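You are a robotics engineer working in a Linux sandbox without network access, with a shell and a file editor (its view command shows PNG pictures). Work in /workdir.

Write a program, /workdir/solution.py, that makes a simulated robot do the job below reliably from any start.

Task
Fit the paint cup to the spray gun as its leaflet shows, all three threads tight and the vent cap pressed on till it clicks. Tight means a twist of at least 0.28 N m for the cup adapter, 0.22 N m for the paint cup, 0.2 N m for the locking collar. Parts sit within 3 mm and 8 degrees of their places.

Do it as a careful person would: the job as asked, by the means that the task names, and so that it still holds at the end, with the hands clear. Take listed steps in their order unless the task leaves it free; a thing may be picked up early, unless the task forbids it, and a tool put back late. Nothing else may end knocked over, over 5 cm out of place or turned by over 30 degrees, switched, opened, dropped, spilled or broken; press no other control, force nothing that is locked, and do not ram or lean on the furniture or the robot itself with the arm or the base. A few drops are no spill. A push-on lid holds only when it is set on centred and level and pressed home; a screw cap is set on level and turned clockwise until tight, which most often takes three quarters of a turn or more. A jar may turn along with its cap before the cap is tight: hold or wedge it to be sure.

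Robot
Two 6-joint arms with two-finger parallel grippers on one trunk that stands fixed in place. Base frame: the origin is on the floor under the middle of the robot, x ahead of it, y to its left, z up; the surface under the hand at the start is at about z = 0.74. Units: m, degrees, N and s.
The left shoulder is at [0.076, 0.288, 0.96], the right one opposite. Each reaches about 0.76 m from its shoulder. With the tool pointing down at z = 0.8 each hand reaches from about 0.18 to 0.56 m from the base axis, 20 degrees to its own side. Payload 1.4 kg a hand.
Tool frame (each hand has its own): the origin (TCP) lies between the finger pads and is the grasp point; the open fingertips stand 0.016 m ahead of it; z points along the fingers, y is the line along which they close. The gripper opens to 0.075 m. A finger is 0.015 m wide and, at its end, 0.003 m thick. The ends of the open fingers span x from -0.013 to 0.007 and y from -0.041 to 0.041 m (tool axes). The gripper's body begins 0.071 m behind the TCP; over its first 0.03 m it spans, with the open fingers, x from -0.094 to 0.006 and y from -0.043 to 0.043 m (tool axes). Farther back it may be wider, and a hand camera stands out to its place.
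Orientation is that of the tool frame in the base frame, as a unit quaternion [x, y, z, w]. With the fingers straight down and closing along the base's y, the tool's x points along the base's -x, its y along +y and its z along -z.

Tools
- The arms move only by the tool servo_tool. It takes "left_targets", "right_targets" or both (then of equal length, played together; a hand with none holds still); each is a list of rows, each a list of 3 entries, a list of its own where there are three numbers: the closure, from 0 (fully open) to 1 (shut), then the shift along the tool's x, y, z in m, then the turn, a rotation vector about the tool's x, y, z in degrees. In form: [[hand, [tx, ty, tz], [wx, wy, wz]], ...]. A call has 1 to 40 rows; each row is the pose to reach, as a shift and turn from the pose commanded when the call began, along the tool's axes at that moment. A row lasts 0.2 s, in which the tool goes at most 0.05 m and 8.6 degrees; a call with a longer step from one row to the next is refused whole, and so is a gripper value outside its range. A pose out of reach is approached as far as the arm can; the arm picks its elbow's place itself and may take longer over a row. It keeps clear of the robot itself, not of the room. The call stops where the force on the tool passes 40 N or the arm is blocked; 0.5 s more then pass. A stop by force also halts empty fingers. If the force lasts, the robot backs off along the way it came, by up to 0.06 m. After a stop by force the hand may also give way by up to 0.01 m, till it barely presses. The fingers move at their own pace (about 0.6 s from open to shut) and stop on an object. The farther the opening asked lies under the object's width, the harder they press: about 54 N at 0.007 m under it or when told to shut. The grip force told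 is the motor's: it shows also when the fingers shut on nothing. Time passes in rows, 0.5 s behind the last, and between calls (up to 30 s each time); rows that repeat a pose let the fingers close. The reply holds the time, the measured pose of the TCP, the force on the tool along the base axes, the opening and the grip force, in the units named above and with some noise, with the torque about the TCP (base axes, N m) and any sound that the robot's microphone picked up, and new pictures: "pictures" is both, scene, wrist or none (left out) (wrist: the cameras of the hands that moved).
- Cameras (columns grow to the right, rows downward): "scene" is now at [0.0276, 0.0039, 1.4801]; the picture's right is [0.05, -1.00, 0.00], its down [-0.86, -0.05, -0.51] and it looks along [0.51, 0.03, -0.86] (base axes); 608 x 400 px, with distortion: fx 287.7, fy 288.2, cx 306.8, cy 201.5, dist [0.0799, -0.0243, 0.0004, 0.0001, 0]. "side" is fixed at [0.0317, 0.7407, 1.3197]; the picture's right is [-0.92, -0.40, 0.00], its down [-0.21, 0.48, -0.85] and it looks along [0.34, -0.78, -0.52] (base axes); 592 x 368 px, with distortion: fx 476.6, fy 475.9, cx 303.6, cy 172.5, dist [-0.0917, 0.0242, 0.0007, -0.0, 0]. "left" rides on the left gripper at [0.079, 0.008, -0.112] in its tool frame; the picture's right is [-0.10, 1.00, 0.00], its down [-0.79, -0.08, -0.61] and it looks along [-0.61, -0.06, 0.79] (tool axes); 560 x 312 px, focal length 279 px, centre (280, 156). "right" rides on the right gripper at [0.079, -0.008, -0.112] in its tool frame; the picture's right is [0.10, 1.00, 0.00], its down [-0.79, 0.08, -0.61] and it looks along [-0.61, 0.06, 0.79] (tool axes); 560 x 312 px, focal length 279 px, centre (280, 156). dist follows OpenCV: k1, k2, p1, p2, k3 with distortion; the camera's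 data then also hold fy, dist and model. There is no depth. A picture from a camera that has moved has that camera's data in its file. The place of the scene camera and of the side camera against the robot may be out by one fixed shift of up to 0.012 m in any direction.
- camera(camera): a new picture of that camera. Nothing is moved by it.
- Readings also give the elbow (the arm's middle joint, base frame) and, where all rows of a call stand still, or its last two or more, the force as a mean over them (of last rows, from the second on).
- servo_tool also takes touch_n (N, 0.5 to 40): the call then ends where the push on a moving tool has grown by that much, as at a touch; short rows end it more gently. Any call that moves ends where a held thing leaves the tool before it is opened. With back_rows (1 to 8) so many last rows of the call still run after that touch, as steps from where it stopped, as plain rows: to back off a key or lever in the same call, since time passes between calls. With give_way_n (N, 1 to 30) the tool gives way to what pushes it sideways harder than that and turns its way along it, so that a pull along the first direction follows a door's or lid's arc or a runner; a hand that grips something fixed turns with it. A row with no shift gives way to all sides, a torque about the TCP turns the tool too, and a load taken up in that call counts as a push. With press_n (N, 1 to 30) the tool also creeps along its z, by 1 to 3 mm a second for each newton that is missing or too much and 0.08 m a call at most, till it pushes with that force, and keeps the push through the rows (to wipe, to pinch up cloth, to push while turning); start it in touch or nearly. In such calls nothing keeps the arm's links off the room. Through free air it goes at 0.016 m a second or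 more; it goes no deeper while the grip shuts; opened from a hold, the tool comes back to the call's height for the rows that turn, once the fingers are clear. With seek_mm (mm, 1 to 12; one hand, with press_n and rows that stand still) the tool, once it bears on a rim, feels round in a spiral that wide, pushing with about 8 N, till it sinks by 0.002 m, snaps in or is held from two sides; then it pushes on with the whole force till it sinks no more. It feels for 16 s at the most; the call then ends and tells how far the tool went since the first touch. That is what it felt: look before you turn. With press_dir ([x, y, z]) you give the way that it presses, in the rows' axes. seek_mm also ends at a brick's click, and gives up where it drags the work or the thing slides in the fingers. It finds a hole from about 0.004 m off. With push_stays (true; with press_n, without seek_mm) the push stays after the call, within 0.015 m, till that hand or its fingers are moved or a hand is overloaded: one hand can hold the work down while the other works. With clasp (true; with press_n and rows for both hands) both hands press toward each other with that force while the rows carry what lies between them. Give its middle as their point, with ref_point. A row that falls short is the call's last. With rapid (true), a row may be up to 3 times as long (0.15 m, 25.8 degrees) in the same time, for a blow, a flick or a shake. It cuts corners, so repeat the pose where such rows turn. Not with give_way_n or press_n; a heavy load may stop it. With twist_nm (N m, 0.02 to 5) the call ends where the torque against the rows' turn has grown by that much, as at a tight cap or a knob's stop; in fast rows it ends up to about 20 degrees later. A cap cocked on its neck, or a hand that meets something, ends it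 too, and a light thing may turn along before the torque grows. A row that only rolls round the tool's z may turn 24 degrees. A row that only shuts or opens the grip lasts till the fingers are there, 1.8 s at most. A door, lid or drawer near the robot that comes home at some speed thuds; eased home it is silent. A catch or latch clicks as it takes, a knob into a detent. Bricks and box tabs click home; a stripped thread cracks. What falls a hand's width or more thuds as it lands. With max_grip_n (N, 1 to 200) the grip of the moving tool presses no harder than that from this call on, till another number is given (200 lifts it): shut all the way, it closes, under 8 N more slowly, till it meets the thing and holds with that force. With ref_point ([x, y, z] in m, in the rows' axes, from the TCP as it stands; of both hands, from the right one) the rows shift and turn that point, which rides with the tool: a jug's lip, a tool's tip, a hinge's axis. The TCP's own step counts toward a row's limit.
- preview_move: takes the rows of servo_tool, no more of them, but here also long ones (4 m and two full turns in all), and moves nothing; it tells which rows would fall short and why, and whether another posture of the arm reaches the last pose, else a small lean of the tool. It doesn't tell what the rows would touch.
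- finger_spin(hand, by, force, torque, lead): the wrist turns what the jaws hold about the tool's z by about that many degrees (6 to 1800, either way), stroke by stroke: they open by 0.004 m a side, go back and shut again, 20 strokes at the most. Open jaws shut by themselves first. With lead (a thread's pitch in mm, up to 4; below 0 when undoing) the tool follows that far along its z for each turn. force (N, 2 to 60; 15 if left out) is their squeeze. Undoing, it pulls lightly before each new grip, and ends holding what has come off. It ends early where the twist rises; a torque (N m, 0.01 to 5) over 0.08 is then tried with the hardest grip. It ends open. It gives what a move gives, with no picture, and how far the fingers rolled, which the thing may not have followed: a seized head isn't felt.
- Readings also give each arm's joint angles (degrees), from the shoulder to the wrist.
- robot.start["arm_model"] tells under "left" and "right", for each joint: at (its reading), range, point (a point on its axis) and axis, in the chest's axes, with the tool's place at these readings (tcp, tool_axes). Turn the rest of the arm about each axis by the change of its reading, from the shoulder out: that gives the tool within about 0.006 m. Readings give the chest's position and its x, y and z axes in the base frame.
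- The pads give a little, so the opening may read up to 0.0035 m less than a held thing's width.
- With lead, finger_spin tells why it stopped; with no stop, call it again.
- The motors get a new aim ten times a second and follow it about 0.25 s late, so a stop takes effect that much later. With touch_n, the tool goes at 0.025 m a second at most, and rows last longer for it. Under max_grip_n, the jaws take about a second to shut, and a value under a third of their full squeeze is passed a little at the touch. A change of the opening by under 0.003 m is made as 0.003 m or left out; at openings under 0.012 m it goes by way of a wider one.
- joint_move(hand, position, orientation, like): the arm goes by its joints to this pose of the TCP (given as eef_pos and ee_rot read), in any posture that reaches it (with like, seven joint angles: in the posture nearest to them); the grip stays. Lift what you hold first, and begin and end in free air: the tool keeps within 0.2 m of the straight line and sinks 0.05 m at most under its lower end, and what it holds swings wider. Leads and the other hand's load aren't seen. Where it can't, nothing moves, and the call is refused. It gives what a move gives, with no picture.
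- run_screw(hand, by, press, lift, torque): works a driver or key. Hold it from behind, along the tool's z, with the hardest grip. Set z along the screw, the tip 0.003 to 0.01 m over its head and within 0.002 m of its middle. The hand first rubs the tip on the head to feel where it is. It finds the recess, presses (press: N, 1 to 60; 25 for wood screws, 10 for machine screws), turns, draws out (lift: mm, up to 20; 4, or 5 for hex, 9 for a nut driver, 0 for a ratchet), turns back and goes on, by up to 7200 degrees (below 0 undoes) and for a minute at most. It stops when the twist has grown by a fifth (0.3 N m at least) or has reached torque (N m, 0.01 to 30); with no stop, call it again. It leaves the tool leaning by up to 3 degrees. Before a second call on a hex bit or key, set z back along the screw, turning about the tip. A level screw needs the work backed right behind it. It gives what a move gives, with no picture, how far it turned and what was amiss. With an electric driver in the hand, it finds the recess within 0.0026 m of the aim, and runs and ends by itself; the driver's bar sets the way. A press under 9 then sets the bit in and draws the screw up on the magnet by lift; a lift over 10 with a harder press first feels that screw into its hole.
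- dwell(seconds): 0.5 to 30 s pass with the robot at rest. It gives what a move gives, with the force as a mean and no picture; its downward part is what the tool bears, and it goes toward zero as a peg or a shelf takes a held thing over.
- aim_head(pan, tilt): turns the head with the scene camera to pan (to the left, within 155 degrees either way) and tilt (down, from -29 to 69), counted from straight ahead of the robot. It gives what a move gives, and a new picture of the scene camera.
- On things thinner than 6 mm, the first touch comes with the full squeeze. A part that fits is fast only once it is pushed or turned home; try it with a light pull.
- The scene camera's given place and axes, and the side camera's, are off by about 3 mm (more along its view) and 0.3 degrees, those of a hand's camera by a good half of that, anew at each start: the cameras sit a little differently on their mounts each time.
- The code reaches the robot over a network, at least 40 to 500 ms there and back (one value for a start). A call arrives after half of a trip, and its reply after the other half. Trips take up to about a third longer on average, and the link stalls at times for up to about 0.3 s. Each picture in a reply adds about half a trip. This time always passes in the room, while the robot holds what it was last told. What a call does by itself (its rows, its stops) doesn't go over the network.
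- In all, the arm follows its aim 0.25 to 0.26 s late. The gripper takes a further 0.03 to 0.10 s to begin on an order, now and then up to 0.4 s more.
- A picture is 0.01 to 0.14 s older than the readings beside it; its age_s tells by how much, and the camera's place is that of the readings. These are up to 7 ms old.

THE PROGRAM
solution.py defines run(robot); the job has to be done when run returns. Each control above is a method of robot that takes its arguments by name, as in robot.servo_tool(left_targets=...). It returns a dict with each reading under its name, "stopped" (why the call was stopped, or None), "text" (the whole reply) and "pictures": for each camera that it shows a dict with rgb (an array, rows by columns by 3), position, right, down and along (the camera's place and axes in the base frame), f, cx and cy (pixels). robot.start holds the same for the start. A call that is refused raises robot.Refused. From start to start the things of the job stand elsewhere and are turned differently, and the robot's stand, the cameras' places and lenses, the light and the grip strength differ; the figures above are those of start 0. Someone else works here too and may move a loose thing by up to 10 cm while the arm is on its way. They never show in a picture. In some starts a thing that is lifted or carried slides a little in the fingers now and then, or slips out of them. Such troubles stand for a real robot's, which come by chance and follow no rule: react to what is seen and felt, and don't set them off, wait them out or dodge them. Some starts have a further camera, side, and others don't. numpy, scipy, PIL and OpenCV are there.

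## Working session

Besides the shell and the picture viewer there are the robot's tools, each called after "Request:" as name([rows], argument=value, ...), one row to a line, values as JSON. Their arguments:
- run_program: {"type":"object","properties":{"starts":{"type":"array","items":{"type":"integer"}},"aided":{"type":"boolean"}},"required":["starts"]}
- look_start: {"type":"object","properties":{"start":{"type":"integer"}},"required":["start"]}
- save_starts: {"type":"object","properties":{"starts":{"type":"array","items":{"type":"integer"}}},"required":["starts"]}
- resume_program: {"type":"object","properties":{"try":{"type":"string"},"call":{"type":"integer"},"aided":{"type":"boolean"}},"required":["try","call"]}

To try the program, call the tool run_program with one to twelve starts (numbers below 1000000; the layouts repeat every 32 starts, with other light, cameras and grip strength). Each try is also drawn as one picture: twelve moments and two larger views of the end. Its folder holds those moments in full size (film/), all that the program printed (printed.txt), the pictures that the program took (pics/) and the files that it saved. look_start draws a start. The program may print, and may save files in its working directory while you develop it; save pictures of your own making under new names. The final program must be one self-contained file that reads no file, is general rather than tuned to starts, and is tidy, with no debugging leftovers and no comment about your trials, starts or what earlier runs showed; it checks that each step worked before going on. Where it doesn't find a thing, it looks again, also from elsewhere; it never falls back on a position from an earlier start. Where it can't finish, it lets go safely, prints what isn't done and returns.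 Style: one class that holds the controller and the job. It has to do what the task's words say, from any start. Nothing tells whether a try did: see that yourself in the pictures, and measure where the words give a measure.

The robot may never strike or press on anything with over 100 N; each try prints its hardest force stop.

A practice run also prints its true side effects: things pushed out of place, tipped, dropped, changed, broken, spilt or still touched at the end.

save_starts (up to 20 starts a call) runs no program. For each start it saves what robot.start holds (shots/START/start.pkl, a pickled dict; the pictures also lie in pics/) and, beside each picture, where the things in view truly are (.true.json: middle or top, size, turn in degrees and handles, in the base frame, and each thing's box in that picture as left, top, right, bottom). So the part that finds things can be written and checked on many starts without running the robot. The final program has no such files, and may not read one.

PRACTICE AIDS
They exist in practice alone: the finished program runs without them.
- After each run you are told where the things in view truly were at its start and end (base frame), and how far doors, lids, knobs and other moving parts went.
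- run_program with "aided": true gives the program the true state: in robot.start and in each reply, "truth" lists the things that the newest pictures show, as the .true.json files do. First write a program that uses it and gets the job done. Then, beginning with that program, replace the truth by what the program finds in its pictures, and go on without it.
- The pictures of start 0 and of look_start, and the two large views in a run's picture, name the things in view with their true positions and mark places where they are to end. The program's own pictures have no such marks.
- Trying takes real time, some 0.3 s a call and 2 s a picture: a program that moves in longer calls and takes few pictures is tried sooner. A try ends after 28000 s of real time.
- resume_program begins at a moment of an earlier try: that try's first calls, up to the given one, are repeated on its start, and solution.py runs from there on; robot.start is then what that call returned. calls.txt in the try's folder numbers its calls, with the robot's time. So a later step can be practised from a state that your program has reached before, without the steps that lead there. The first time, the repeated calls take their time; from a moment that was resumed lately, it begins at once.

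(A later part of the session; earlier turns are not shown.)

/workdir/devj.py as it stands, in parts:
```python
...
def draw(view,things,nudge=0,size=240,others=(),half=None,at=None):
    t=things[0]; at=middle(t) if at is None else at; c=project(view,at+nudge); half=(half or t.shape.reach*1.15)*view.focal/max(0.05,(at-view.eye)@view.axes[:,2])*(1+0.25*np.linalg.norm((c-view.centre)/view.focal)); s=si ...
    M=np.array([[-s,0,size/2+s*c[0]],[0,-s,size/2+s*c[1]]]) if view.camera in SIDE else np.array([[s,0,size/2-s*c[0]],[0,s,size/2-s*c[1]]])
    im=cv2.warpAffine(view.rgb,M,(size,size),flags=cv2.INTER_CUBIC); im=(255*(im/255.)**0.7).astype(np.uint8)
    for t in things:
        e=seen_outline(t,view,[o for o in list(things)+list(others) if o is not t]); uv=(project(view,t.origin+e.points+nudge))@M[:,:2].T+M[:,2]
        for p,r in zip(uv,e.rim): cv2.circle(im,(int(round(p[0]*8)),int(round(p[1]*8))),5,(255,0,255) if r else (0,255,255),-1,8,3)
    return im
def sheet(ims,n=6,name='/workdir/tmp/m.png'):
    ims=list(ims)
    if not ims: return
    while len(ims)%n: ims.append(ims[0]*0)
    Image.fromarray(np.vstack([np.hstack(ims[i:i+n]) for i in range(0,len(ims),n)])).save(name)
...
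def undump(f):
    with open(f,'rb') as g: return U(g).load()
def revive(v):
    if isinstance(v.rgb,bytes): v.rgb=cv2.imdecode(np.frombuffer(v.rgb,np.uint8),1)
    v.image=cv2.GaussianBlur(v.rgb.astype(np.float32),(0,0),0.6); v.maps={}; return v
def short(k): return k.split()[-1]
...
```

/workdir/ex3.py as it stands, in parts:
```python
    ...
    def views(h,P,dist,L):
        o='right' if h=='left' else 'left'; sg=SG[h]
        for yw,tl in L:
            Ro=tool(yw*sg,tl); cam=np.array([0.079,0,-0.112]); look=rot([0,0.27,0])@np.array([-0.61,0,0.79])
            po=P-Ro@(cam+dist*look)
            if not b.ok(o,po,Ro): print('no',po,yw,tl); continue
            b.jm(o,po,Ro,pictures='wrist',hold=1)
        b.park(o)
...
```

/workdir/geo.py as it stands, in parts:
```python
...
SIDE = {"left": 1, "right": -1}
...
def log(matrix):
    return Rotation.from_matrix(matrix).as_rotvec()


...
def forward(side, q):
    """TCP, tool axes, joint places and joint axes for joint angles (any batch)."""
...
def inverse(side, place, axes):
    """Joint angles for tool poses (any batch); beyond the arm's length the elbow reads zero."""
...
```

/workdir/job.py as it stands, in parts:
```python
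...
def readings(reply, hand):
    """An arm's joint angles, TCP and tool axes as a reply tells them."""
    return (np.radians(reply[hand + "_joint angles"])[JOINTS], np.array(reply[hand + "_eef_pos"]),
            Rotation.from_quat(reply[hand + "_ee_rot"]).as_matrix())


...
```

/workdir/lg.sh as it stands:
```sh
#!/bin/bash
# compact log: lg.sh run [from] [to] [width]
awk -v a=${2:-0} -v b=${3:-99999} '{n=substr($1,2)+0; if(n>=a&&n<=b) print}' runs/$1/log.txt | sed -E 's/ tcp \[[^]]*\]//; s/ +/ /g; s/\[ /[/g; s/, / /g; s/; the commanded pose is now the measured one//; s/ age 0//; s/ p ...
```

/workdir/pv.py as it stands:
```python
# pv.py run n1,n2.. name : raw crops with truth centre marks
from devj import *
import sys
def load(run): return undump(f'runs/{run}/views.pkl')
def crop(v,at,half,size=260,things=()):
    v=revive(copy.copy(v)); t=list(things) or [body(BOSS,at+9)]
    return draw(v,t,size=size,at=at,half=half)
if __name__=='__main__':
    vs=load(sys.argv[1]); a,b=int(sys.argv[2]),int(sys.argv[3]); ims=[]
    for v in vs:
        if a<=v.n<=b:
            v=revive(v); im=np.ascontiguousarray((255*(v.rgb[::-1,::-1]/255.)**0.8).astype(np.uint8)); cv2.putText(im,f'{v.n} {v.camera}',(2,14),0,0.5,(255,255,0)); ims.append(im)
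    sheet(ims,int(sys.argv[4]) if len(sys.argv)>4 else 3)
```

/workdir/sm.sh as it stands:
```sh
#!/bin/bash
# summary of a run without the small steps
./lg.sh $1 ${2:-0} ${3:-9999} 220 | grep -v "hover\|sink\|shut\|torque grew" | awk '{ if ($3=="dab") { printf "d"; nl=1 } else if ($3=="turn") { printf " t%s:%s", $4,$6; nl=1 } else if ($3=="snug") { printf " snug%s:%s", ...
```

View /workdir/tmp/m.png

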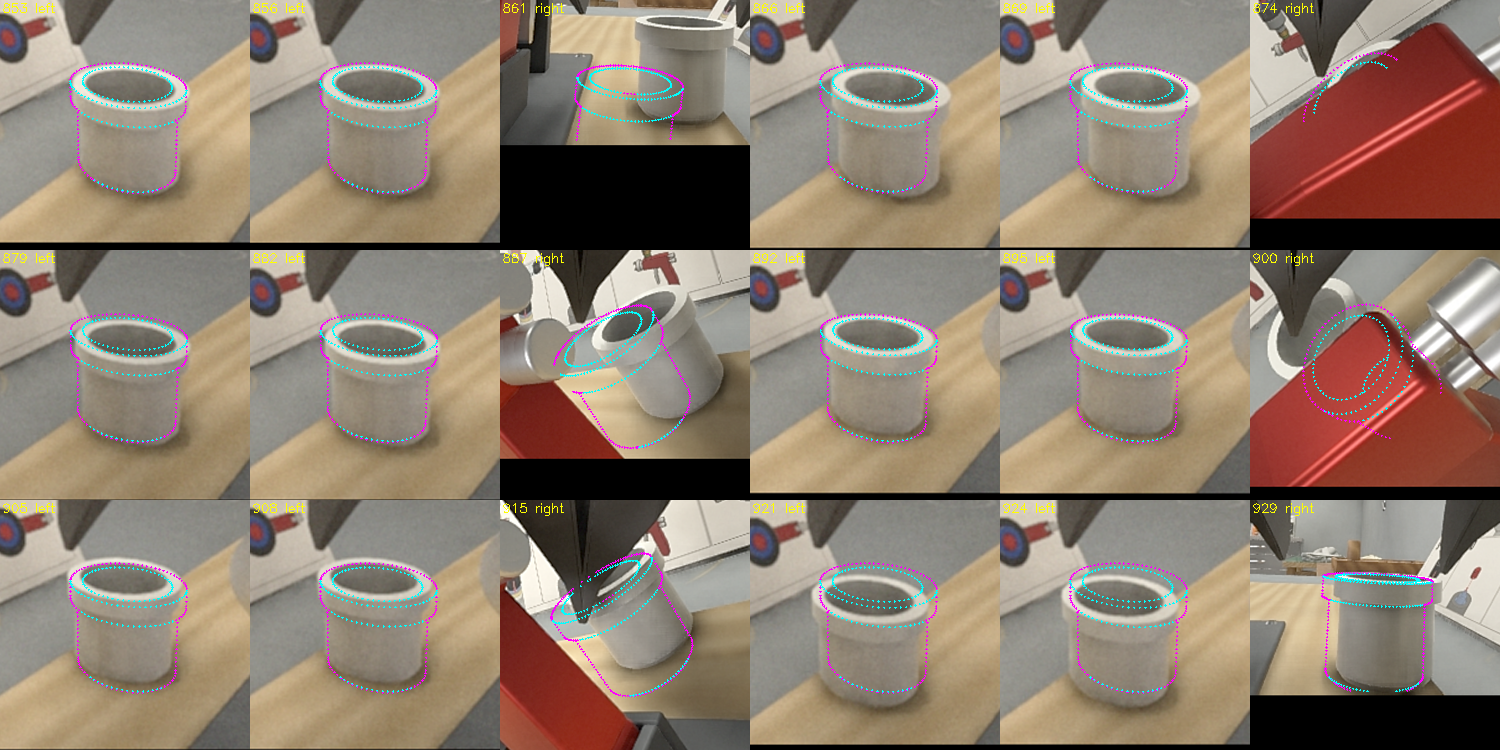

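```bash
cd /workdir; python - <<'E'
from devj import *
import pickle
C=pickle.load(open('runs/023_start12/calls.pkl','rb'))
for n in list(range(851,863))+[873,874,886,887,900,915,928,929]:
    c,k,r,aim=C[n-1]
    print(n,c,[x for x in k if 'targets' in x], len(k.get('left_targets',k.get('right_targets',[]))), 'R',r['right_joint angles'],np.array(r['right_eef_pos'])*1000,r['right_ft_force'],r.get('stopped'))
vs=undump('runs/023_start12/views.pkl')
for v in vs:
    if v.n in (853,856,861,874,887,900,915,929): print(v.n,v.eye*1000,v.read_eye*1000,np.degrees(log(v.axes@v.read_axes.T)),v.T['cup liner']['centre'])
print(open('runs/023_start12/log.txt').readline())
E
python pv.py 023_start12 853 861 3
```

```text
851 preview ['left_targets'] 9 R [-8.9, -12.9, 0.0, 113.8, 63.8, 88.7, -5.6] [ 291.  -336.8  986.6] [0.0, -0.2, -0.6] None
852 servo_tool ['left_targets'] 9 R [-8.9, -12.9, 0.0, 113.8, 63.8, 88.7, -5.6] [ 291.  -336.8  986.6] [-1.0, -0.2, -0.7] None
853 servo_tool ['left_targets'] 1 R [-8.9, -12.9, 0.0, 113.8, 63.8, 88.7, -5.6] [ 291.  -336.8  986.6] [0.3, 0.1, 0.1] None
854 preview ['left_targets'] 3 R [-8.9, -12.9, 0.0, 113.8, 63.8, 88.7, -5.6] [ 291.  -336.8  986.6] [0.3, 0.1, 0.1] None
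855 servo_tool ['left_targets'] 3 R [-8.9, -12.9, 0.0, 113.8, 63.8, 88.7, -5.6] [ 291.  -336.8  986.6] [0.5, 0.3, -0.9] None
856 servo_tool ['left_targets'] 1 R [-8.9, -12.9, 0.0, 113.8, 63.8, 88.7, -5.6] [ 291.  -336.8  986.6] [0.8, 0.5, -0.5] None
857 preview ['left_targets'] 13 R [-8.9, -12.9, 0.0, 113.8, 63.8, 88.7, -5.6] [ 291.  -336.8  986.6] [0.8, 0.5, -0.5] None
858 servo_tool ['left_targets'] 13 R [-8.9, -12.9, 0.0, 113.8, 63.8, 88.7, -5.6] [ 291.  -336.8  986.6] [-0.8, 0.5, 1.0] None
859 preview ['right_targets'] 17 R [-8.9, -12.9, 0.0, 113.8, 63.8, 88.7, -5.6] [ 291.  -336.8  986.6] [-0.8, 0.5, 1.0] None
860 servo_tool ['right_targets'] 17 R [20.9, 73.4, 0.0, 28.9, 31.9, 46.0, -39.3] [637.   22.8 868.7] [-1.2, -2.9, 1.4] None
861 servo_tool ['right_targets'] 1 R [20.9, 73.8, 0.0, 30.4, 32.1, 46.3, -39.7] [632.5  19.9 853.9] [-3.8, -1.3, 0.0] None
862 preview ['right_targets'] 17 R [20.9, 73.8, 0.0, 30.4, 32.1, 46.3, -39.7] [632.5  19.9 853.9] [-3.8, -1.3, 0.0] None
873 servo_tool ['right_targets'] 17 R [24.5, 67.4, 0.0, 43.5, 25.7, 74.4, 52.8] [618.3  40.7 848.4] [-2.7, -1.4, 0.1] None
874 servo_tool ['right_targets'] 1 R [24.5, 67.4, 0.0, 43.5, 25.7, 74.4, 52.8] [618.3  40.7 848.7] [-1.2, -1.4, -0.4] None
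886 servo_tool ['right_targets'] 17 R [21.9, 73.1, 0.0, 31.5, 28.1, 55.1, 17.7] [619.3  39.  864.7] [1.5, -1.9, 0.8] None
887 servo_tool ['right_targets'] 1 R [21.7, 74.3, 0.0, 32.9, 29.2, 55.0, 17.7] [611.   34.3 841.1] [0.6, 0.4, 0.0] None
900 servo_tool ['right_targets'] 1 R [21.5, 73.0, 0.0, 32.5, 34.3, 66.5, 62.1] [622.5  31.4 854.7] [-4.4, -1.8, 0.4] None
915 servo_tool ['right_targets'] 1 R [21.9, 77.7, 0.0, 30.3, 31.1, 54.9, 17.4] [605.1  34.2 817.4] [3.9, 0.6, 2.6] None
928 servo_tool ['right_targets'] 17 R [21.2, 70.5, 0.0, 44.5, 20.8, 43.2, -35.7] [614.1  26.1 826. ] [-3.0, -1.5, -0.2] None
929 servo_tool ['right_targets'] 1 R [21.2, 70.4, 0.0, 44.5, 20.8, 43.2, -35.7] [614.2  26.1 826.3] [-0.5, -1.4, -0.2] None
853 [529.8 218.8 881.5] [535.1 222.3 889.4] [0.3 5.1 3.3] [0.635, 0.024, 0.771]
856 [529.7 218.9 881.4] [535.1 222.4 889.3] [0.3 5.1 3.3] [0.635, 0.024, 0.771]
861 [ 621.4 -121.7  830.6] [ 608.9 -115.   846.4] [-2.4  2.7  1.9] [0.634, 0.025, 0.771]
874 [504.    2.5 885.3] [493.6  13.1 901.5] [-3.7  3.5  2.4] [0.634, 0.025, 0.771]
887 [524.1 -69.1 847.4] [511.8 -59.2 861. ] [-2.7  2.9  2. ] [0.633, 0.024, 0.771]
900 [518.3  -4.8 909.3] [507.1   3.7 925.7] [-3.1  3.3  2.3] [0.632, 0.026, 0.771]
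915 [519.7 -69.8 830.2] [507.6 -59.8 843.2] [-2.6  2.9  2.1] [0.635, 0.032, 0.772]
929 [ 603.  -115.5  797.4] [ 591.  -108.4  812.9] [-2.3  2.6  1.7] [0.635, 0.032, 0.771]
[56 84] inlet [543.4  54.8 858.2] sup 0.55 1053 {'left': array([-0. ,  0.3, -0.4,  3.2,  1.3,  3.2]), 'right': array([-0.4,  0.1,  0.1,  4.6, -0.5, -3.6])}
```

View /workdir/tmp/m.png

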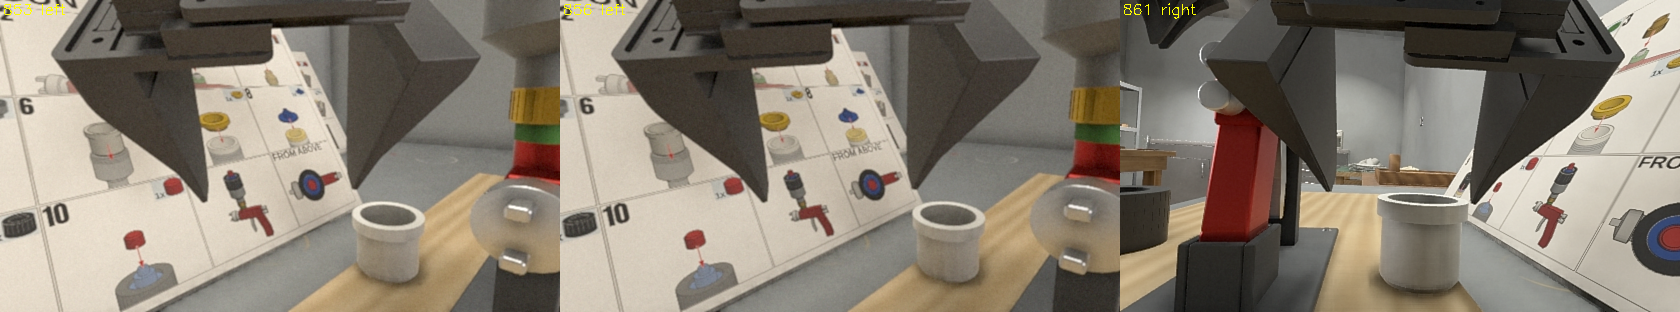

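```bash
cd /workdir; cat slf.py
```

```text
from vis import *

# ---------------------------------------------------------------- what the readings are out by
# An arm's error model: six joint offsets, the camera's turn and shift on its mount,
# the give of four joints under gravity, and a shift of the whole arm.
ERROR_SPREAD = np.r_[np.radians([0.5, 0.7, 0.7, 3, 3, 3, 0.2, 0.2, 0.2]), [0.0015] * 3,
                     np.radians([0.02, 0.02, 0.1, 0.2]), [0.003] * 3]
JOINT_GIVE = np.radians([0, 0.06, 0.03, 0.28, 1.0, 0])
LINK_WEIGHTS = 9.81 * np.array([1.5, 1.0, 0.4, 0.4, 0.8])
ZEROED_AT = np.radians([0, 28, 92, 62, 90, 0])


def gravity_torques(side, q):
    _, axes, places, hinges = forward(side, q)
    centres = np.r_[(places[1:4] + places[2:5]) / 2, [places[5], places[5] + 0.04 * axes[:, 2]]]
    moments = [LINK_WEIGHTS[j - 1:] @ (centres[j - 1:] - places[j]) for j in range(1, 6)]
    return np.r_[0, (np.cross(moments, -UP) * hinges[1:]).sum(1)]


def joint_errors(side, q, errors):
    return errors[:6] + (JOINT_GIVE + np.r_[0, errors[12:16], 0]) * gravity_torques(side, q)


def arm_shift(side, errors):
    return forward(side, ZEROED_AT)[0] - forward(side, ZEROED_AT + errors[:6])[0] + errors[16:]


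def corrected(side, q, errors, place, axes):
    """The true pose of a frame on the hand that is read at this place with these axes."""
    read_place, read_axes = forward(side, q)[:2]
    true_place, true_axes = forward(side, q + joint_errors(side, q, errors))[:2]
    turn = true_axes @ read_axes.T
    return true_place + turn @ (place - read_place) + arm_shift(side, errors), turn @ axes


def place_camera(view, errors):
    """Set a hand camera's true pose; returns how that pose changes with the error model."""
    side = SIDE[view.camera]
    _, tool, places, hinges = forward(side, view.q + joint_errors(side, view.q, errors))
    eye, axes = corrected(side, view.q, errors, view.read_eye, view.read_axes)
    view.eye, view.axes = eye + tool @ errors[9:12], axes @ rot(errors[6:9])
    change = np.zeros((6, len(errors)))
    change[:3, :6], change[3:, :6] = np.cross(hinges, view.eye - places).T, hinges.T
    change[3:, 6:9], change[:3, 9:12], change[:3, 16:] = view.axes, tool, np.eye(3)
    change[:, 12:16] = change[:, 1:5] * gravity_torques(side, view.q)[1:5]
    home, _, places, hinges = forward(side, ZEROED_AT + errors[:6])
    change[:3, :6] -= np.cross(hinges, home - places).T
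    return change


def matched_rays(views):
    """Pairs of rays to the same keypoint: the two views, the two rays and the keypoint's blur."""
    sift, found = cv2.SIFT_create(contrastThreshold=0.015, enable_precise_upscale=True), []
    for view in views:
        keys, words = sift.detectAndCompute(cv2.cvtColor(view.rgb, cv2.COLOR_RGB2GRAY), past_hands(view))
        if len(keys) < 10:
            found.append(None)
            continue
        pixels = np.array([key.pt for key in keys])
        rays = unit(np.c_[(pixels - view.centre) / view.focal, np.ones(len(keys))])
        found.append((np.sqrt(words / words.sum(1, keepdims=True)), rays, np.array([key.size for key in keys])))
    rows = []
    for a, b in zip(*np.triu_indices(len(views), 1)):
        if found[a] and found[b]:
            likeness = found[a][0] @ found[b][0].T
            i, j = np.arange(len(likeness)), likeness.argmax(1)
            second = np.partition(likeness, -2, axis=1)[:, -2]
            sure = (likeness.argmax(0)[j] == i) & (1 - likeness[i, j] < 0.64 * (1 - second))
            i, j = i[sure], j[sure]
            rows.append(np.c_[np.full(len(i), a), np.full(len(i), b), found[a][1][i], found[b][1][j],
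                              np.hypot(1, np.hypot(found[a][2][i], found[b][2][j]) / 8)])
    rows = np.vstack(rows)
    return rows[:, 0].astype(int), rows[:, 1].astype(int), rows[:, 2:5], rows[:, 5:8], rows[:, 8]


def past_hands(view):
    """Mask of a picture without the hands in it."""
    height, width = view.rgb.shape[:2]
    pixels = np.column_stack(combinations(np.arange(2, width, 4), np.arange(2, height, 4)))
    rays = np.c_[(pixels - view.centre) / view.focal, np.ones(len(pixels))] @ view.axes.T
    free = in_sight(view, view.eye + 0.3 * rays).reshape(width // 4, -1).T.astype(np.uint8)
    return cv2.erode(cv2.resize(free, (width, height), interpolation=cv2.INTER_NEAREST), np.ones((9, 9)))


def calibrate(views):
    """Both arms' error models, such that the rays to every keypoint meet; and the points where they do."""
    a, b, ray_a, ray_b, blur = matched_rays(views)
    errors, prior = np.zeros((2, len(ERROR_SPREAD))), np.tile(ERROR_SPREAD, 2) ** -2.0
    arms = [list(SIDE).index(view.camera) for view in views]
    for step in range(30):
        change = np.zeros((len(views), 6) + errors.shape)
        for k, (view, arm) in enumerate(zip(views, arms)):
            change[k, :, arm] = place_camera(view, errors[arm])
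        change = change.reshape(len(views), 6, -1)
        eyes, axes = np.array([view.eye for view in views]), np.array([view.axes for view in views])
        da, db = np.einsum("nij,nj->ni", axes[a], ray_a), np.einsum("nij,nj->ni", axes[b], ray_b)
        base = eyes[b] - eyes[a]
        normal, ga, gb = np.cross(da, db), np.cross(db, base), np.cross(base, da)
        size = np.sqrt((ga ** 2).sum(1) + (gb ** 2).sum(1)) + 1e-9
        miss = (base * normal).sum(1) / size
        share = (miss / size)[:, None]
        by_base = normal - share * (np.cross(ga, db) + np.cross(da, gb))
        by_a, by_b = np.cross(da, ga - share * np.cross(gb, base)), np.cross(db, gb - share * np.cross(base, ga))
        pixels = views[0].focal / blur
        slope = (np.einsum("ni,nij->nj", np.c_[-by_base, by_a], change[a])
                 + np.einsum("ni,nij->nj", np.c_[by_base, by_b], change[b])) * (pixels / size)[:, None]
        miss, scale = miss * pixels, max(0.3, 15 * 0.75 ** step)
        weight = 0.3 / scale ** 2 / (1 + (miss / scale) ** 2) ** (1 if step < 8 else 2)
        errors -= np.linalg.solve((slope.T * weight) @ slope + np.diag(prior),
                                  slope.T @ (weight * miss) + prior * errors.ravel()).reshape(2, -1)
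    ranges = (np.cross(base, db) * normal).sum(1) / ((normal ** 2).sum(1) + 1e-12)
    good = (np.abs(miss) < 0.6) & (ranges > 0.05) & (np.linalg.norm(normal, axis=1) > 0.12)
    return dict(zip(SIDE, errors)), (eyes[a] + ranges[:, None] * da)[good]
```

```bash
cd /workdir; python - <<'E'
from devj import *
import pickle
C=pickle.load(open('runs/023_start12/calls.pkl','rb'))
for n in [860,861,862,863,873,874,886,887,888,899,900,914,915,928,929]:
    c,k,r,aim=C[n-1]; q,p,a=readings(r,'right'); nxt=C[n][3]['right']
    print(n,c,'%.1f'%r['clock'],'read',p*1000,'aim',nxt[0]*1000,'fk err',(forward(-1,q)[0]-p)*1000,'q aim',np.degrees(inverse(-1,*nxt)),'q',np.degrees(q))
print(C[860][2]['text'])
vs=undump('runs/023_start12/views.pkl')
for v in vs:
    if v.n in (861,874,887,900,915,929):
        p,a=forward(-1,v.q)[:2]; print(v.n,(v.read_eye-p)@a*1000)
E
grep -n '861' runs/023_start12/calls.txt | head -3; ls runs/023_start12/pics | head; 
```

```text
860 servo_tool 1449.5 read [637.   22.8 868.7] aim [622.8  29.9 847. ] fk err [ 0.  -0.3  0.3] q aim [ 21.8  75.2  28.8  33.6  45.3 -39. ] q [ 20.9  73.4  28.9  31.9  46.  -39.3]
861 servo_tool 1450.6 read [632.5  19.9 853.9] aim [622.8  29.9 847. ] fk err [-0.1 -0.1 -0. ] q aim [ 21.8  75.2  28.8  33.6  45.3 -39. ] q [ 20.9  73.8  30.4  32.1  46.3 -39.7]
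862 preview 1450.6 read [632.5  19.9 853.9] aim [622.8  29.9 847. ] fk err [-0.1 -0.1 -0. ] q aim [ 21.8  75.2  28.8  33.6  45.3 -39. ] q [ 20.9  73.8  30.4  32.1  46.3 -39.7]
863 servo_tool 1455.6 read [ 294.8 -335.1  989. ] aim [ 289.9 -334.6  987.4] fk err [ 0.1 -0.  -0.2] q aim [ -8.3 -13.  113.7  64.3  89.   -5. ] q [ -8.4 -12.6 113.1  63.7  88.7  -5.5]
873 servo_tool 1499.4 read [618.3  40.7 848.4] aim [614.9  44.6 845.6] fk err [-0.2 -0.1  0.1] q aim [24.9 67.7 43.4 25.8 74.3 53.5] q [24.5 67.4 43.5 25.7 74.4 52.8]
874 servo_tool 1500.5 read [618.3  40.7 848.7] aim [614.9  44.6 845.6] fk err [-0.2 -0.1 -0.2] q aim [24.9 67.7 43.4 25.8 74.3 53.5] q [24.5 67.4 43.5 25.7 74.4 52.8]
886 servo_tool 1549.0 read [619.3  39.  864.7] aim [610.9  40.4 842. ] fk err [-0.1  0.2  0.1] q aim [22.4 74.6 32.3 28.7 55.6 18. ] q [21.9 73.1 31.5 28.1 55.1 17.7]
887 servo_tool 1550.2 read [611.   34.3 841.1] aim [610.9  40.4 842. ] fk err [-0.1 -0.6 -0.4] q aim [22.4 74.6 32.3 28.7 55.6 18. ] q [21.7 74.3 32.9 29.2 55.  17.7]
888 preview 1550.2 read [611.   34.3 841.1] aim [610.9  40.4 842. ] fk err [-0.1 -0.6 -0.4] q aim [22.4 74.6 32.3 28.7 55.6 18. ] q [21.7 74.3 32.9 29.2 55.  17.7]
899 servo_tool 1598.2 read [628.5  34.  865. ] aim [618.1  34.3 844.4] fk err [ 0.1 -0.2  0.5] q aim [22.  73.4 33.5 33.9 66.8 62.3] q [21.5 72.6 32.1 32.8 66.4 62.1]
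900 servo_tool 1599.4 read [622.5  31.4 854.7] aim [618.1  34.3 844.4] fk err [ 0.3 -0.1  0.4] q aim [22.  73.4 33.5 33.9 66.8 62.3] q [21.5 73.  32.5 34.3 66.5 62.1]
914 servo_tool 1648.7 read [604.4  33.  815.3] aim [615.1  34.4 841.3] fk err [ 0.4 -0.   0.4] q aim [21.7 76.1 29.3 30.6 55.2 17.4] q [21.9 77.7 30.4 31.3 55.2 17.4]
915 servo_tool 1649.8 read [605.1  34.2 817.4] aim [615.1  34.4 841.3] fk err [ 0.1 -0.4 -0.4] q aim [21.7 76.1 29.3 30.6 55.2 17.4] q [21.9 77.7 30.3 31.1 54.9 17.4]
928 servo_tool 1676.8 read [614.1  26.1 826. ] aim [621.5  32.4 846.8] fk err [ 0.1  0.  -0. ] q aim [ 21.2  70.3  42.1  20.4  41.9 -35.9] q [ 21.2  70.5  44.5  20.8  43.2 -35.7]
929 servo_tool 1678.0 read [614.2  26.1 826.3] aim [621.5  32.4 846.8] fk err [0.2 0.1 0.7] q aim [ 21.2  70.3  42.1  20.4  41.9 -35.9] q [ 21.2  70.4  44.5  20.8  43.2 -35.7]
clock: 1450.6
left_eef_pos: [0.2901, 0.3293, 0.9851]
left_ee_rot: [0.026, 0.993, -0.003, 0.116]
left_ft_force: [-0.1, -0.4, 0.4]
left_mean force: [0.49, 0.06, 0.35]
left_torque: [0.01, 0.01, 0.01]
left_grip_width: 0.0148
left_finger_force: 0.1
left_joint angles: [-7.1, -11.5, 0.0, 112.9, 65.5, 87.7, -9.8]
left_elbow: [0.028, 0.296, 1.219]
right_eef_pos: [0.6325, 0.0199, 0.8539]
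right_ee_rot: [-0.555, 0.674, 0.284, 0.397]
right_ft_force: [-3.8, -1.3, 0.0]
right_mean force: [-2.45, -1.82, -1.0]
right_torque: [0.05, 0.0, -0.01]
right_grip_width: 0.0725
right_finger_force: 0.0
right_joint angles: [20.9, 73.8, 0.0, 30.4, 32.1, 46.3, -39.7]
right_elbow: [0.3149, -0.2021, 1.034]
right joints allow a turn about the tool's z of: [0.0, -80.0]
chest position: [0.0001, -0.0, 0.9601]
chest axes: [[1.0, 0.0, 0.0], [0.0, 1.0, 0.0], [0.0, 0.0, 1.0]]
head pan, tilt: [-1.8, 52.2]
861 [  78.3   -6.9 -112.3]
874 [  79.8   -7.5 -112.4]
887 [  79.3   -6.7 -111.9]
900 [  80.1   -7.8 -112.5]
915 [  79.3   -6.7 -112.4]
929 [  79.1   -6.7 -112.1]
514:514 861.1 s servo_tool
861:861 1450.6 s servo_tool
000_left.json
000_left.png
000_right.json
000_right.png
000_scene.json
000_scene.png
000_side.json
000_side.png
008_left.json
008_left.png
```

```bash
cd /workdir; cat > q5.py <<'E'
from devj import *
import pickle,glob,sys
R=[]
for d in sorted(glob.glob(f'runs/{sys.argv[1]}_start*')):
    C=pickle.load(open(d+'/calls.pkl','rb'))
    for n in range(1,len(C)-1):
        if C[n-1][0]=='preview' and C[n][0]=='servo_tool' and not C[n][2]['stopped']:
            h=[x for x in C[n][1] if 'targets' in x][0][:-8]; rows=len(C[n][1][h+'_targets'])
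            if rows>=40: continue
            q,p,a=readings(C[n][2],h); aim=C[n+1][3][h]; p2=readings(C[n+1][2],h)[1]; look='pictures' in C[n+1][1] and h+'_targets' in C[n+1][1]
            R.append((np.degrees(q[2]),np.linalg.norm(p-aim[0])*1000,(p-aim[0])[2]*1000,np.linalg.norm(p2-p)*1000 if look else np.nan,rows,C[n][2]['clock']-C[n-1][2]['clock']))
R=np.array(R); print(len(R),'rows',R[:,4].sum(),'time',R[:,5].sum())
for lo,hi in ((0,35),(35,45),(45,60),(60,80),(80,110),(110,180)):
    m=(R[:,0]>=lo)&(R[:,0]<hi); r=R[m]
    if len(r): print(lo,hi,len(r),'lag',np.percentile(r[:,1],[50,90,99,100]),'z',np.percentile(r[:,2],[0,1,10,90,99,100]),'moved',np.nanpercentile(r[:,3],[50,90,99,100]))
E
python q5.py 023; ./sm.sh 023_start18 55 100 200; ./sm.sh 023_start18 960 1050 200;  ./sm.sh 023_start9 280 330 200
```

```text
[56 79] inlet [494.9 3.3 860.1] sup 0.48 1070 {'left': array([-0.2 -0.2 -0.3 0.7 0.8 -1.8]) 'right': array([-0.6 -0.3 -0.4 3.9 -0.7 5.2])}
[56 79] spot collar 0.70 [75.5 -122. -97.4] tilt 0 vs truth [0.5 1. -1.4] tilt 0
[56 79] spot lid 0.71 [-162.8 -262.4 -104.1] tilt 20 vs truth [1.2 0.6 -0.1] tilt 21
[56 79] spot strainer 0.90 [-139.2 -344.8 -106.2] tilt 0 vs truth [1.8 0.2 -0.2] tilt 0
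[56 79] spot ring 0.86 [-126.3 -32.3 -109.4] tilt 1 vs truth [0.7 -1.3 0.6] tilt 0
[56 79] spot cap 0.23 [61.1 -38.6 -110.5] tilt 4 vs truth [1.1 -0.6 -3.5] tilt 0
[56 79] spot adapter 0.62 [105. 70.5 -101.3] tilt 1 vs truth [-2. 0.5 -0.3] tilt 0
[56 79] spot filter 0.70 [16.5 157.8 -102. ] tilt 1 vs truth [-1.5 -0.2 0. ] tilt 0
[56 79] spot liner 0.71 [-53.1 122.7 -91.5] tilt 1 vs truth [-0.1 -0.3 0.5] tilt 0
[56 79] spot cup 0.70 [-149.2 224.1 -80.1] tilt 1 vs truth [-1.2 -0.9 2.9] tilt 0
[62 120] close cap 0.82 [61.3 -36.3 -112.2] tilt 1 vs truth [1.3 1.7 -5.2] tilt 0
[62 120] later cap 4.1 inf
[68 135] close cap 0.79 [61.8 -36.4 -111.7] tilt 1 vs truth [1.8 1.6 -4.7] tilt 0
[68 135] gone cup 0.37
[68 135] plan cap right r 10 pitch 20 level 10.0 contact 8.0 play 20 cost 1.2/8.4 z [32.6 -0.1 -94.6] GOAL [-102.9 -191.3 -107. ] [0. 0. 100.]
[71 159] sight 0.00 sup 0.78 moved [0.2 0.7 -0.7] own [111.9 7. -131.8]
[71 159] SETBACK the vent cap is no longer where it was
[71 159] ==== sealing ring real 516
[77 170] close ring 0.93 [-123.4 -29.2 -113.5] tilt 1 vs truth [3.6 1.8 -3.5] tilt 0
[77 170] plan ring right r 11 pitch 35 level 10.1 contact 5.0 play 20 cost 0.0/2.6 z [29.5 51.3 -80.6] 
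[80 177] sight 0.03 sup 0.52 moved [1. -0.7 0.9] own [63.6 120.4 -91. ]
[80 177] SETBACK the sealing ring is no longer where it was
[86 186] close ring 0.08 [-118.5 -26.6 -105.6] tilt 42 vs truth [4.5 66.4 4.4] tilt 0
[95 199] spot ring 0.91 [-119.7 -92.7 -113. ] tilt 1 vs truth [3.3 0.3 -3. ] tilt 0

 T13.8:0.28 T15.3:0.40
[976 1666] inspect collar 0.78 at [-0.5 -0.3 -0.3] lean 0.2 gun [0.7 0. ] vs truth [0.7 -0.2 -0.3] tilt 0
[976 1666] ==== vent cap real 2653
[984 1682] close cap 0.85 [58.6 -37.2 -111.6] tilt 1 vs truth [-1.4 0.8 -4.6] tilt 0
[984 1682] plan cap right r 10 pitch -35 level 14.9 contact 4.0 play 9 cost 8.6/12.8 z [-10.7 56.5 -81.8] 
[987 1692] sight 0.73 sup 0.80 moved [2.7 -0.5 0.6] own [3.8 19.7 -183.5]
[991 1698] SETBACK the right hand did not get to its place
[998 1711] close cap 0.85 [59.2 -37.6 -112.4] tilt 1 vs truth [-0.8 0.4 -5.4] tilt 0
[998 1711] plan cap right r 10 pitch -35 level 14.9 contact 4.0 play 9 cost 11.6/15.8 z [-11. 56.6 -81.7] 
[1001 1722] sight 0.72 sup 0.81 moved [2.5 0.2 1. ] own [2.8 19.4 -182.7]
[1005 1728] SETBACK the right hand did not get to its place
[1012 1741] close cap 0.82 [58.7 -37.2 -111.2] tilt 1 vs truth [-1.3 0.8 -4.2] tilt 0
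[1012 1741] plan cap right r 10 pitch -35 level 14.9 contact 4.0 play 20 cost 12.0/16.2 z [-11.1 56.6 -81.7] 
[1015 1752] sight 0.71 sup 0.81 moved [3. -0.4 0.1] own [3.5 19.4 -186.2]
[1019 1758] SETBACK the right hand did not get to its place
[1026 1771] close cap 0.84 [59.7 -37. -112.8] tilt 1 vs truth [-0.3 1. -5.8] tilt 0
[1026 1771] plan cap right r 10 pitch -35 level 14.9 contact 4.0 play 20 cost 18.1/22.3 z [-10.9 56.7 -81.6] 
[1029 1782] sight 0.69 sup 0.81 moved [2.8 -0.3 1.8] own [2.2 20.4 -173.9]
[1036 1792] grip own 0.62 0 0.0 vs truth [4.9 -1.7 -3.7] tilt 1
[1039 1797] grip own 0.63 0 0.0 vs truth [0.8 -0.4 -2.4] tilt 0
[1047 1809] line cap own 1.22 0 0.0 sup 0.62 0.80 at [-1.2 2.7 22.4] lean 0.5 gun [0.9 -0. ] vs truth [1.1 -0.4 0.1] tilt 1

 T29.4:0.40
[289 494] inspect adapter 0.60 at [-0. 0.2 0.3] lean 0.9 gun [0.2 -0.2] vs truth [0.3 0.1 0.3] tilt 0
[289 494] ==== plug filter real 955
[295 503] close filter 0.43 [124.6 122.8 -119.9] tilt 89 vs truth [-1.4 1.8 -2.9] tilt 90
[295 503] gone filter 0.32
[295 503] SETBACK neither hand can get at the plug filter
[301 530] close filter 0.45 [123.8 123.3 -118.3] tilt 90 vs truth [-2.2 2.3 -1.3] tilt 90
[301 530] gone filter 0.35
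[301 530] plan filter right r 6 pitch 130 level 13.3 contact 17.5 play 20 cost 8.2/25.2 z [59.9 22.6 -76.8] GOAL [-14.1 -243. -105.4] [100. -0. 0.]
[306 559] sight 0.43 sup 0.58 moved [-0.3 -1.6 1.5] own [125.4 55.2 -75.5]
[314 570] grip own 0.53 16 3.8 vs truth [-6.4 -3. 0.1] tilt 91
[317 577] grip own 0.58 0 0.0 vs truth [-4.5 -0.5 -3.4] tilt 73
Traceback (most recent call last):
  File "/workdir/q5.py", line 11, in <module>
    R.append((np.degrees(q[2]),np.linalg.norm(p-aim[0])*1000,(p-aim[0])[2]*1000,np.linalg.norm(p2-p)*1000 if look else np.nan,rows,C[n][2]['clock']-C[n-1][2]['clock']))
                                                                                                                                                    ~~~~~~~~~^^^^^^^^^
KeyError: 'clock'
```

```bash
cd /workdir; sed -i "s/C\[n\]\[2\]\['clock'\]-C\[n-1\]\[2\]\['clock'\]/C[n][2]['clock']-C[n-1][2].get('clock',0)/" q5.py; python q5.py 023; python - <<'E'
from devj import *
import pickle
vs=undump('runs/023_start18/views.pkl')
for v in vs:
    if 56<=v.n<=100: print(v.n,v.camera,{short(k):v.T[k]['centre'] for k in('vent cap','sealing ring')},v.T['vent cap']['n'])
C=pickle.load(open('runs/023_start18/calls.pkl','rb'))
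for n in list(range(69,72))+list(range(78,81))+list(range(986,992)):
    c,k,r,aim=C[n-1]; q,p,a=readings(r,'right'); nxt=C[n][3]['right']
    print(n,c,'%.1f'%r['clock'],'read',p*1000,'aim',nxt[0]*1000,'q',np.degrees(q),r['right_ft_force'],r['stopped'])
ims=[]
for v in vs:
    if v.n in (65,68,71,80,987,1001,1029):
        revive(v); t=v.loose.get('vent cap' if v.n!=80 else 'sealing ring')
        ims.append(draw(v,[t],size=300,half=0.07)); cv2.putText(ims[-1],f'{v.n} {v.camera}',(2,12),0,0.42,(255,255,0))
sheet(ims,4)
E
```

```text
1892 rows 21388.0 time 7994.700000000003
0 35 11 lag [ 4.1 26.9 28.  28.2] z [-26.  -23.7  -3.   21.7  22.6  22.7] moved [ 2.8 16.7 24.6 25.5]
35 45 20 lag [ 3.2  7.8 20.6 22.9] z [-20.8 -17.3  -1.5   5.    6.2   6.3] moved [1.  1.8 3.2 3.3]
45 60 205 lag [2.9 5.1 6.8 7.6] z [-5.1 -4.6 -1.2  3.7  4.9  6.4] moved [0.4 1.3 2.1 2.3]
60 80 332 lag [ 2.9  5.4 17.4 22.1] z [-21.7 -17.3  -3.    2.9   4.7   5.9] moved [0.2 0.9 1.7 2.9]
80 110 605 lag [ 2.5  4.9  7.9 20.2] z [-20.1  -6.1  -2.5   2.6   4.6   6.6] moved [0.2 0.9 1.7 2.5]
110 180 719 lag [ 2.6  5.2  9.9 20.9] z [-20.3  -5.2  -2.3   2.7   4.8   6.6] moved [0.2 0.9 1.7 3.9]
56 left {'cap': [0.557, -0.035, 0.756], 'ring': [0.37, -0.028, 0.753]} 56
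56 left {'cap': [0.557, -0.035, 0.756], 'ring': [0.37, -0.028, 0.753]} 56
56 left {'cap': [0.557, -0.035, 0.756], 'ring': [0.37, -0.028, 0.753]} 56
56 left {'cap': [0.557, -0.035, 0.756], 'ring': [0.37, -0.028, 0.753]} 56
56 left {'cap': [0.557, -0.035, 0.756], 'ring': [0.37, -0.028, 0.753]} 56
56 left {'cap': [0.557, -0.035, 0.756], 'ring': [0.37, -0.028, 0.753]} 56
56 left {'cap': [0.557, -0.035, 0.756], 'ring': [0.37, -0.028, 0.753]} 56
56 left {'cap': [0.557, -0.035, 0.756], 'ring': [0.37, -0.028, 0.753]} 56
56 right {'cap': [0.557, -0.035, 0.756], 'ring': [0.37, -0.028, 0.753]} 56
56 right {'cap': [0.557, -0.035, 0.756], 'ring': [0.37, -0.028, 0.753]} 56
56 right {'cap': [0.557, -0.035, 0.756], 'ring': [0.37, -0.028, 0.753]} 56
56 right {'cap': [0.557, -0.035, 0.756], 'ring': [0.37, -0.028, 0.753]} 56
56 right {'cap': [0.557, -0.035, 0.756], 'ring': [0.37, -0.028, 0.753]} 56
56 right {'cap': [0.557, -0.035, 0.756], 'ring': [0.37, -0.028, 0.753]} 56
56 right {'cap': [0.557, -0.035, 0.756], 'ring': [0.37, -0.028, 0.753]} 56
56 right {'cap': [0.557, -0.035, 0.756], 'ring': [0.37, -0.028, 0.753]} 56
59 right {'cap': [0.557, -0.035, 0.756], 'ring': [0.37, -0.028, 0.753]} 59
62 right {'cap': [0.557, -0.035, 0.756], 'ring': [0.37, -0.028, 0.753]} 62
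65 right {'cap': [0.557, -0.035, 0.756], 'ring': [0.37, -0.028, 0.753]} 65
68 right {'cap': [0.557, -0.035, 0.756], 'ring': [0.37, -0.028, 0.753]} 68
71 right {'cap': [0.557, -0.035, 0.756], 'ring': [0.37, -0.028, 0.753]} 71
74 right {'cap': [0.557, -0.035, 0.756], 'ring': [0.37, -0.028, 0.753]} 74
77 right {'cap': [0.557, -0.035, 0.756], 'ring': [0.37, -0.028, 0.753]} 77
80 right {'cap': [0.557, -0.035, 0.756], 'ring': [0.374, -0.09, 0.753]} 80
83 right {'cap': [0.557, -0.035, 0.756], 'ring': [0.374, -0.09, 0.753]} 83
86 right {'cap': [0.557, -0.035, 0.756], 'ring': [0.374, -0.09, 0.753]} 86
89 right {'cap': [0.557, -0.035, 0.756], 'ring': [0.374, -0.09, 0.753]} 89
92 right {'cap': [0.557, -0.035, 0.756], 'ring': [0.374, -0.09, 0.753]} 92
95 right {'cap': [0.557, -0.035, 0.756], 'ring': [0.374, -0.09, 0.753]} 95
98 right {'cap': [0.557, -0.035, 0.756], 'ring': [0.374, -0.09, 0.753]} 98
69 preview 135.3 read [ 486.4 -105.   889.8] aim [ 485.7 -104.9  892.7] q [ 24.5  33.8  81.7  42.4  82.7 -28. ] [0.5, -0.2, 0.8] None
70 servo_tool 158.1 read [553.7 -24.3 812.1] aim [551.2 -23.3 811.3] q [30.3 67.3 38.8 52.6 99.6 23. ] [-1.7, -1.6, 0.6] None
71 servo_tool 159.2 read [554.9 -23.4 815. ] aim [551.2 -23.3 811.3] q [ 30.3  67.7  37.5  53.4 100.   23.3] [0.4, 0.0, -0.1] None
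78 preview 170.1 read [376.  -75.4 846.4] aim [376.1 -75.6 847.4] q [ 34.1  23.2 107.4  36.3  73.4 -66.2] [-0.2, 0.8, 0.6] None
79 servo_tool 176.1 read [366.8 -21.6 809.8] aim [366.4 -20.8 810.9] q [ 39.9  22.5 126.6  -7.1  78.7 -22.1] [0.3, -0.2, 0.3] None
80 servo_tool 177.2 read [366.1 -20.9 809.8] aim [366.4 -20.8 810.9] q [ 40.1  22.5 126.6  -7.1  78.7 -22.1] [0.7, 0.2, -0.6] None
986 servo_tool 1691.2 read [553.3 -42.8 806.1] aim [552.7 -46.3 801.2] q [13.9 74.4 38.5 61.1 55.  87.5] [-3.2, -1.3, 0.4] None
987 servo_tool 1692.2 read [553.3 -42.7 806.2] aim [552.7 -46.3 801.2] q [13.9 74.4 38.5 61.1 55.  87.5] [-1.9, -0.6, -0.3] None
988 servo_tool 1694.1 read [554.4 -32.  784.3] aim [551.7 -35.2 776.9] q [15.  77.1 38.3 57.7 55.1 90.3] [0.4, 0.5, 0.1] None
989 servo_tool 1695.3 read [549.9 -29.5 774.1] aim [549.5 -32.7 770.3] q [15.3 77.4 40.  56.1 55.1 90.7] [0.6, -0.4, -0.5] None
990 servo_tool 1696.6 read [550.9 -29.7 773.4] aim [551.7 -32.8 773.8] q [15.3 77.5 39.9 55.9 55.1 90.7] [0.4, -0.1, 0.5] None
991 servo_tool 1697.8 read [555.7 -28.3 783.5] aim [553.  -32.7 778. ] q [15.3 77.2 38.3 56.8 55.1 90.7] [-0.4, 1.2, 0.1] None
```

View /workdir/tmp/m.png

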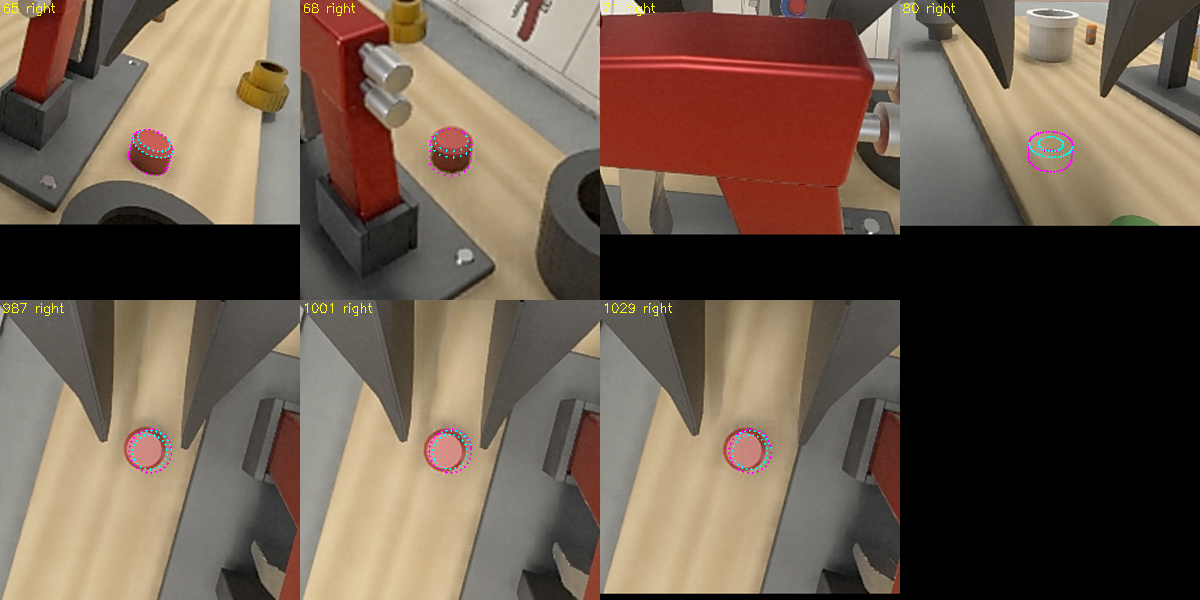

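```bash
cd /workdir; cat > q6.py <<'E'
from devj import *
import pickle,glob,sys
for d in sorted(glob.glob(f'runs/{sys.argv[1]}_start*')):
    C=pickle.load(open(d+'/calls.pkl','rb'))
    for n in range(1,len(C)-1):
        if C[n-1][0]=='preview' and C[n][0]=='servo_tool' and not C[n][2]['stopped']:
            h=[x for x in C[n][1] if 'targets' in x][0][:-8]; rows=len(C[n][1][h+'_targets'])
            if rows>=40: continue
            q,p,a=readings(C[n][2],h); aim=C[n+1][3][h]; q0=readings(C[n-1][2],h)[0] if C[n-1][2] else q
            if np.linalg.norm(p-aim[0])>0.009: print(d[9:],n+1,h,rows,'%.1f'%(C[n][2]['clock']-C[n-1][2].get('clock',0)),'lag',(p-aim[0])*1000,'dq',np.degrees(q-inverse(SIDE[h],*aim)),'q',np.degrees(q).round(),'went',np.degrees(q-q0).round(),C[n][2][h+'_ft_force'])
E
python q6.py 023 | sed -E 's/ +/ /g; s/\[ /[/g; s/\. / /g'
```

```text
start12 860 right 17 4.8 lag [14.2 -7.1 21.7] dq [-0.9 -1.8 0.1 -1.7 0.7 -0.3] q [21 73 29 32 46 -39.] went [30 86 -85 -32 -43 -34.] [-1.2, -2.9, 1.4]
start12 886 right 17 4.8 lag [8.4 -1.4 22.7] dq [-0.5 -1.5 -0.8 -0.6 -0.5 -0.3] q [22 73 32 28 55 18.] went [30 86 -82 -36 -34 22.] [1.5, -1.9, 0.8]
start12 899 right 16 4.5 lag [10.4 -0.3 20.6] dq [-0.5 -0.8 -1.4 -1.1 -0.4 -0.2] q [22 73 32 33 66 62.] went [30 86 -81 -31 -22 68.] [-2.2, -1.7, 1.6]
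start12 914 right 3 1.9 lag [-10.7 -1.4 -26 ] dq [0.2 1.6 1.1 0.7 0 0 ] q [22 78 30 31 55 17.] went [1 3 4 1 1 0.] [3.2, 1.9, 2.1]
start12 928 right 17 4.7 lag [-7.4 -6.3 -20.8] dq [-0 0.2 2.4 0.4 1.3 0.2] q [21 70 44 21 43 -36.] went [27 81 -66 -48 -48 -32.] [-3.0, -1.5, -0.2]
start12 939 right 9 3.5 lag [1.6 4.1 -21.7] dq [0 3.4 -3.1 3.6 -0.3 0.5] q [37 30 78 11 87 2.] went [18 -40 34 -11 46 40.] [3.1, 0.0, 1.6]
start12 982 right 7 2.8 lag [-9.8 -1.8 1 ] dq [0.8 0.2 -1.1 4.1 2.4 0.4] q [-1 13 121 24 88 -10.] went [5 23 11 -44 -4 -6.] [0.5, 0.0, 0.4]
start12 985 right 14 4.3 lag [-11.1 -1.8 -6.3] dq [0.5 1.4 -0.8 3.2 0.8 0.1] q [12 29 100 48 111 87.] went [14 16 -22 24 23 96.] [-1.5, -0.8, -0.8]
start12 988 right 14 8.1 lag [-13.3 -1.6 -7 ] dq [0.6 -1.1 0.1 5.1 1.7 -0.9] q [2 17 145 -32 93 3.] went [-11 -12 46 -80 -18 -84.] [0.9, -0.2, 1.0]
start12 999 right 14 4.6 lag [0 0.7 -17.4] dq [0 3 -3.2 3.7 -0 0.4] q [37 38 64 27 87 2.] went [36 22 -80 60 -4 -2.] [-2.6, -2.4, -1.7]
start12 1065 right 9 3.2 lag [-11.5 -2 -3.8] dq [0.6 0.8 -1 3.9 0.8 0.7] q [19 15 122 22 85 -12.] went [25 25 11 -46 -6 -9.] [0.8, 0.3, 0.9]
start12 1068 right 14 4.3 lag [-12.4 -1.9 -5.3] dq [0.6 1.2 -0.7 3.4 0.1 0.4] q [24 20 114 37 110 74.] went [5 6 -8 15 24 86.] [-0.1, -0.7, -0.3]
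start12 1071 right 7 6.6 lag [-13.8 -3.5 -7.5] dq [0.6 0.2 -0.6 5.4 -0.7 1.3] q [37 17 137 0 134 61.] went [13 -3 23 -37 24 -13.] [0.8, 1.4, -0.8]
start12 1081 right 14 4.8 lag [0 1.1 -17.6] dq [0 2.8 -2.6 3 0 0.9] q [37 37 62 29 88 2.] went [0 22 -74 29 -47 -58.] [-0.1, -0.4, 1.0]
start12 1136 right 11 3.6 lag [0.2 3.3 -13.5] dq [0.5 3.3 -3.3 4.1 0.5 0.7] q [30 5 95 31 76 -8.] went [35 15 -16 -37 -15 -5.] [-1.2, -0.2, -0.5]
start12 1139 right 9 3.4 lag [-0.8 5.9 -16.4] dq [0.8 2.9 -2.8 4 1 -0.2] q [15 32 72 31 29 -40.] went [-15 28 -22 0 -47 -32.] [-0.1, -0.4, -0.3]
start12 1159 right 3 2.0 lag [-1.6 2.1 -21.1] dq [0.4 3.1 -2.2 4.4 0.7 -0.7] q [15 32 79 25 29 -40.] went [0 -0 7 -6 0 1.] [3.5, -0.3, 0.5]
start12 1162 right 15 5.3 lag [-3.4 1.1 -14.6] dq [0 1.2 -2 5.9 -1 1.9] q [54 15 113 -12 128 22.] went [39 -17 34 -37 99 62.] [-0.4, -0.1, -0.7]
start12 1180 right 6 2.7 lag [-2.9 3.7 -20.3] dq [0.3 2.1 -1.7 4.4 -0.2 1 ] q [39 4 120 -16 92 5.] went [-16 -11 8 -4 -36 -17.] [-0.7, -0.1, 0.6]
start12 1183 right 13 4.8 lag [-0.6 2.3 -17.1] dq [0.5 2.2 -2.3 4 1 -0.6] q [14 37 71 15 38 -27.] went [-25 33 -49 31 -55 -32.] [2.3, 0.4, 0.3]
start12 1196 right 4 2.3 lag [-0.8 2.3 -20.1] dq [0.5 2.6 -1.7 3.3 1.1 -0 ] q [14 34 82 20 29 -40.] went [1 -4 11 4 -8 -14.] [2.2, 0.6, -0.3]
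start12 1199 right 16 5.8 lag [-3.7 -0.7 -14.1] dq [-0.1 0.9 -1.6 5.5 -0.8 2.2] q [53 18 117 -20 128 22.] went [39 -16 35 -40 98 63.] [0.0, 0.1, 0.4]
start21 858 right 13 23.8 lag [8.5 -2.2 5.9] dq [-0.3 1.1 -3.5 1.7 0.5 0.2] q [14 73 43 30 59 42.] went [-3 29 -22 -16 -16 71.] [4.2, 0.4, -0.2]
start31 839 right 19 8.1 lag [-6 6.8 1.7] dq [0.9 -0.3 0.4 -0.1 -0.1 0.3] q [25 49 81 34 48 -67.] went [-5 14 -8 -11 -50 -111.] [-1.8, -0.1, -0.7]
start9 638 right 7 2.4 lag [6.5 -4.9 5 ] dq [0.3 1 -2.1 0.9 0.5 -0.7] q [-31 -9 144 36 85 -43.] went [-25 -0 33 -30 -6 -37.] [0.5, -1.2, 1.4]
```

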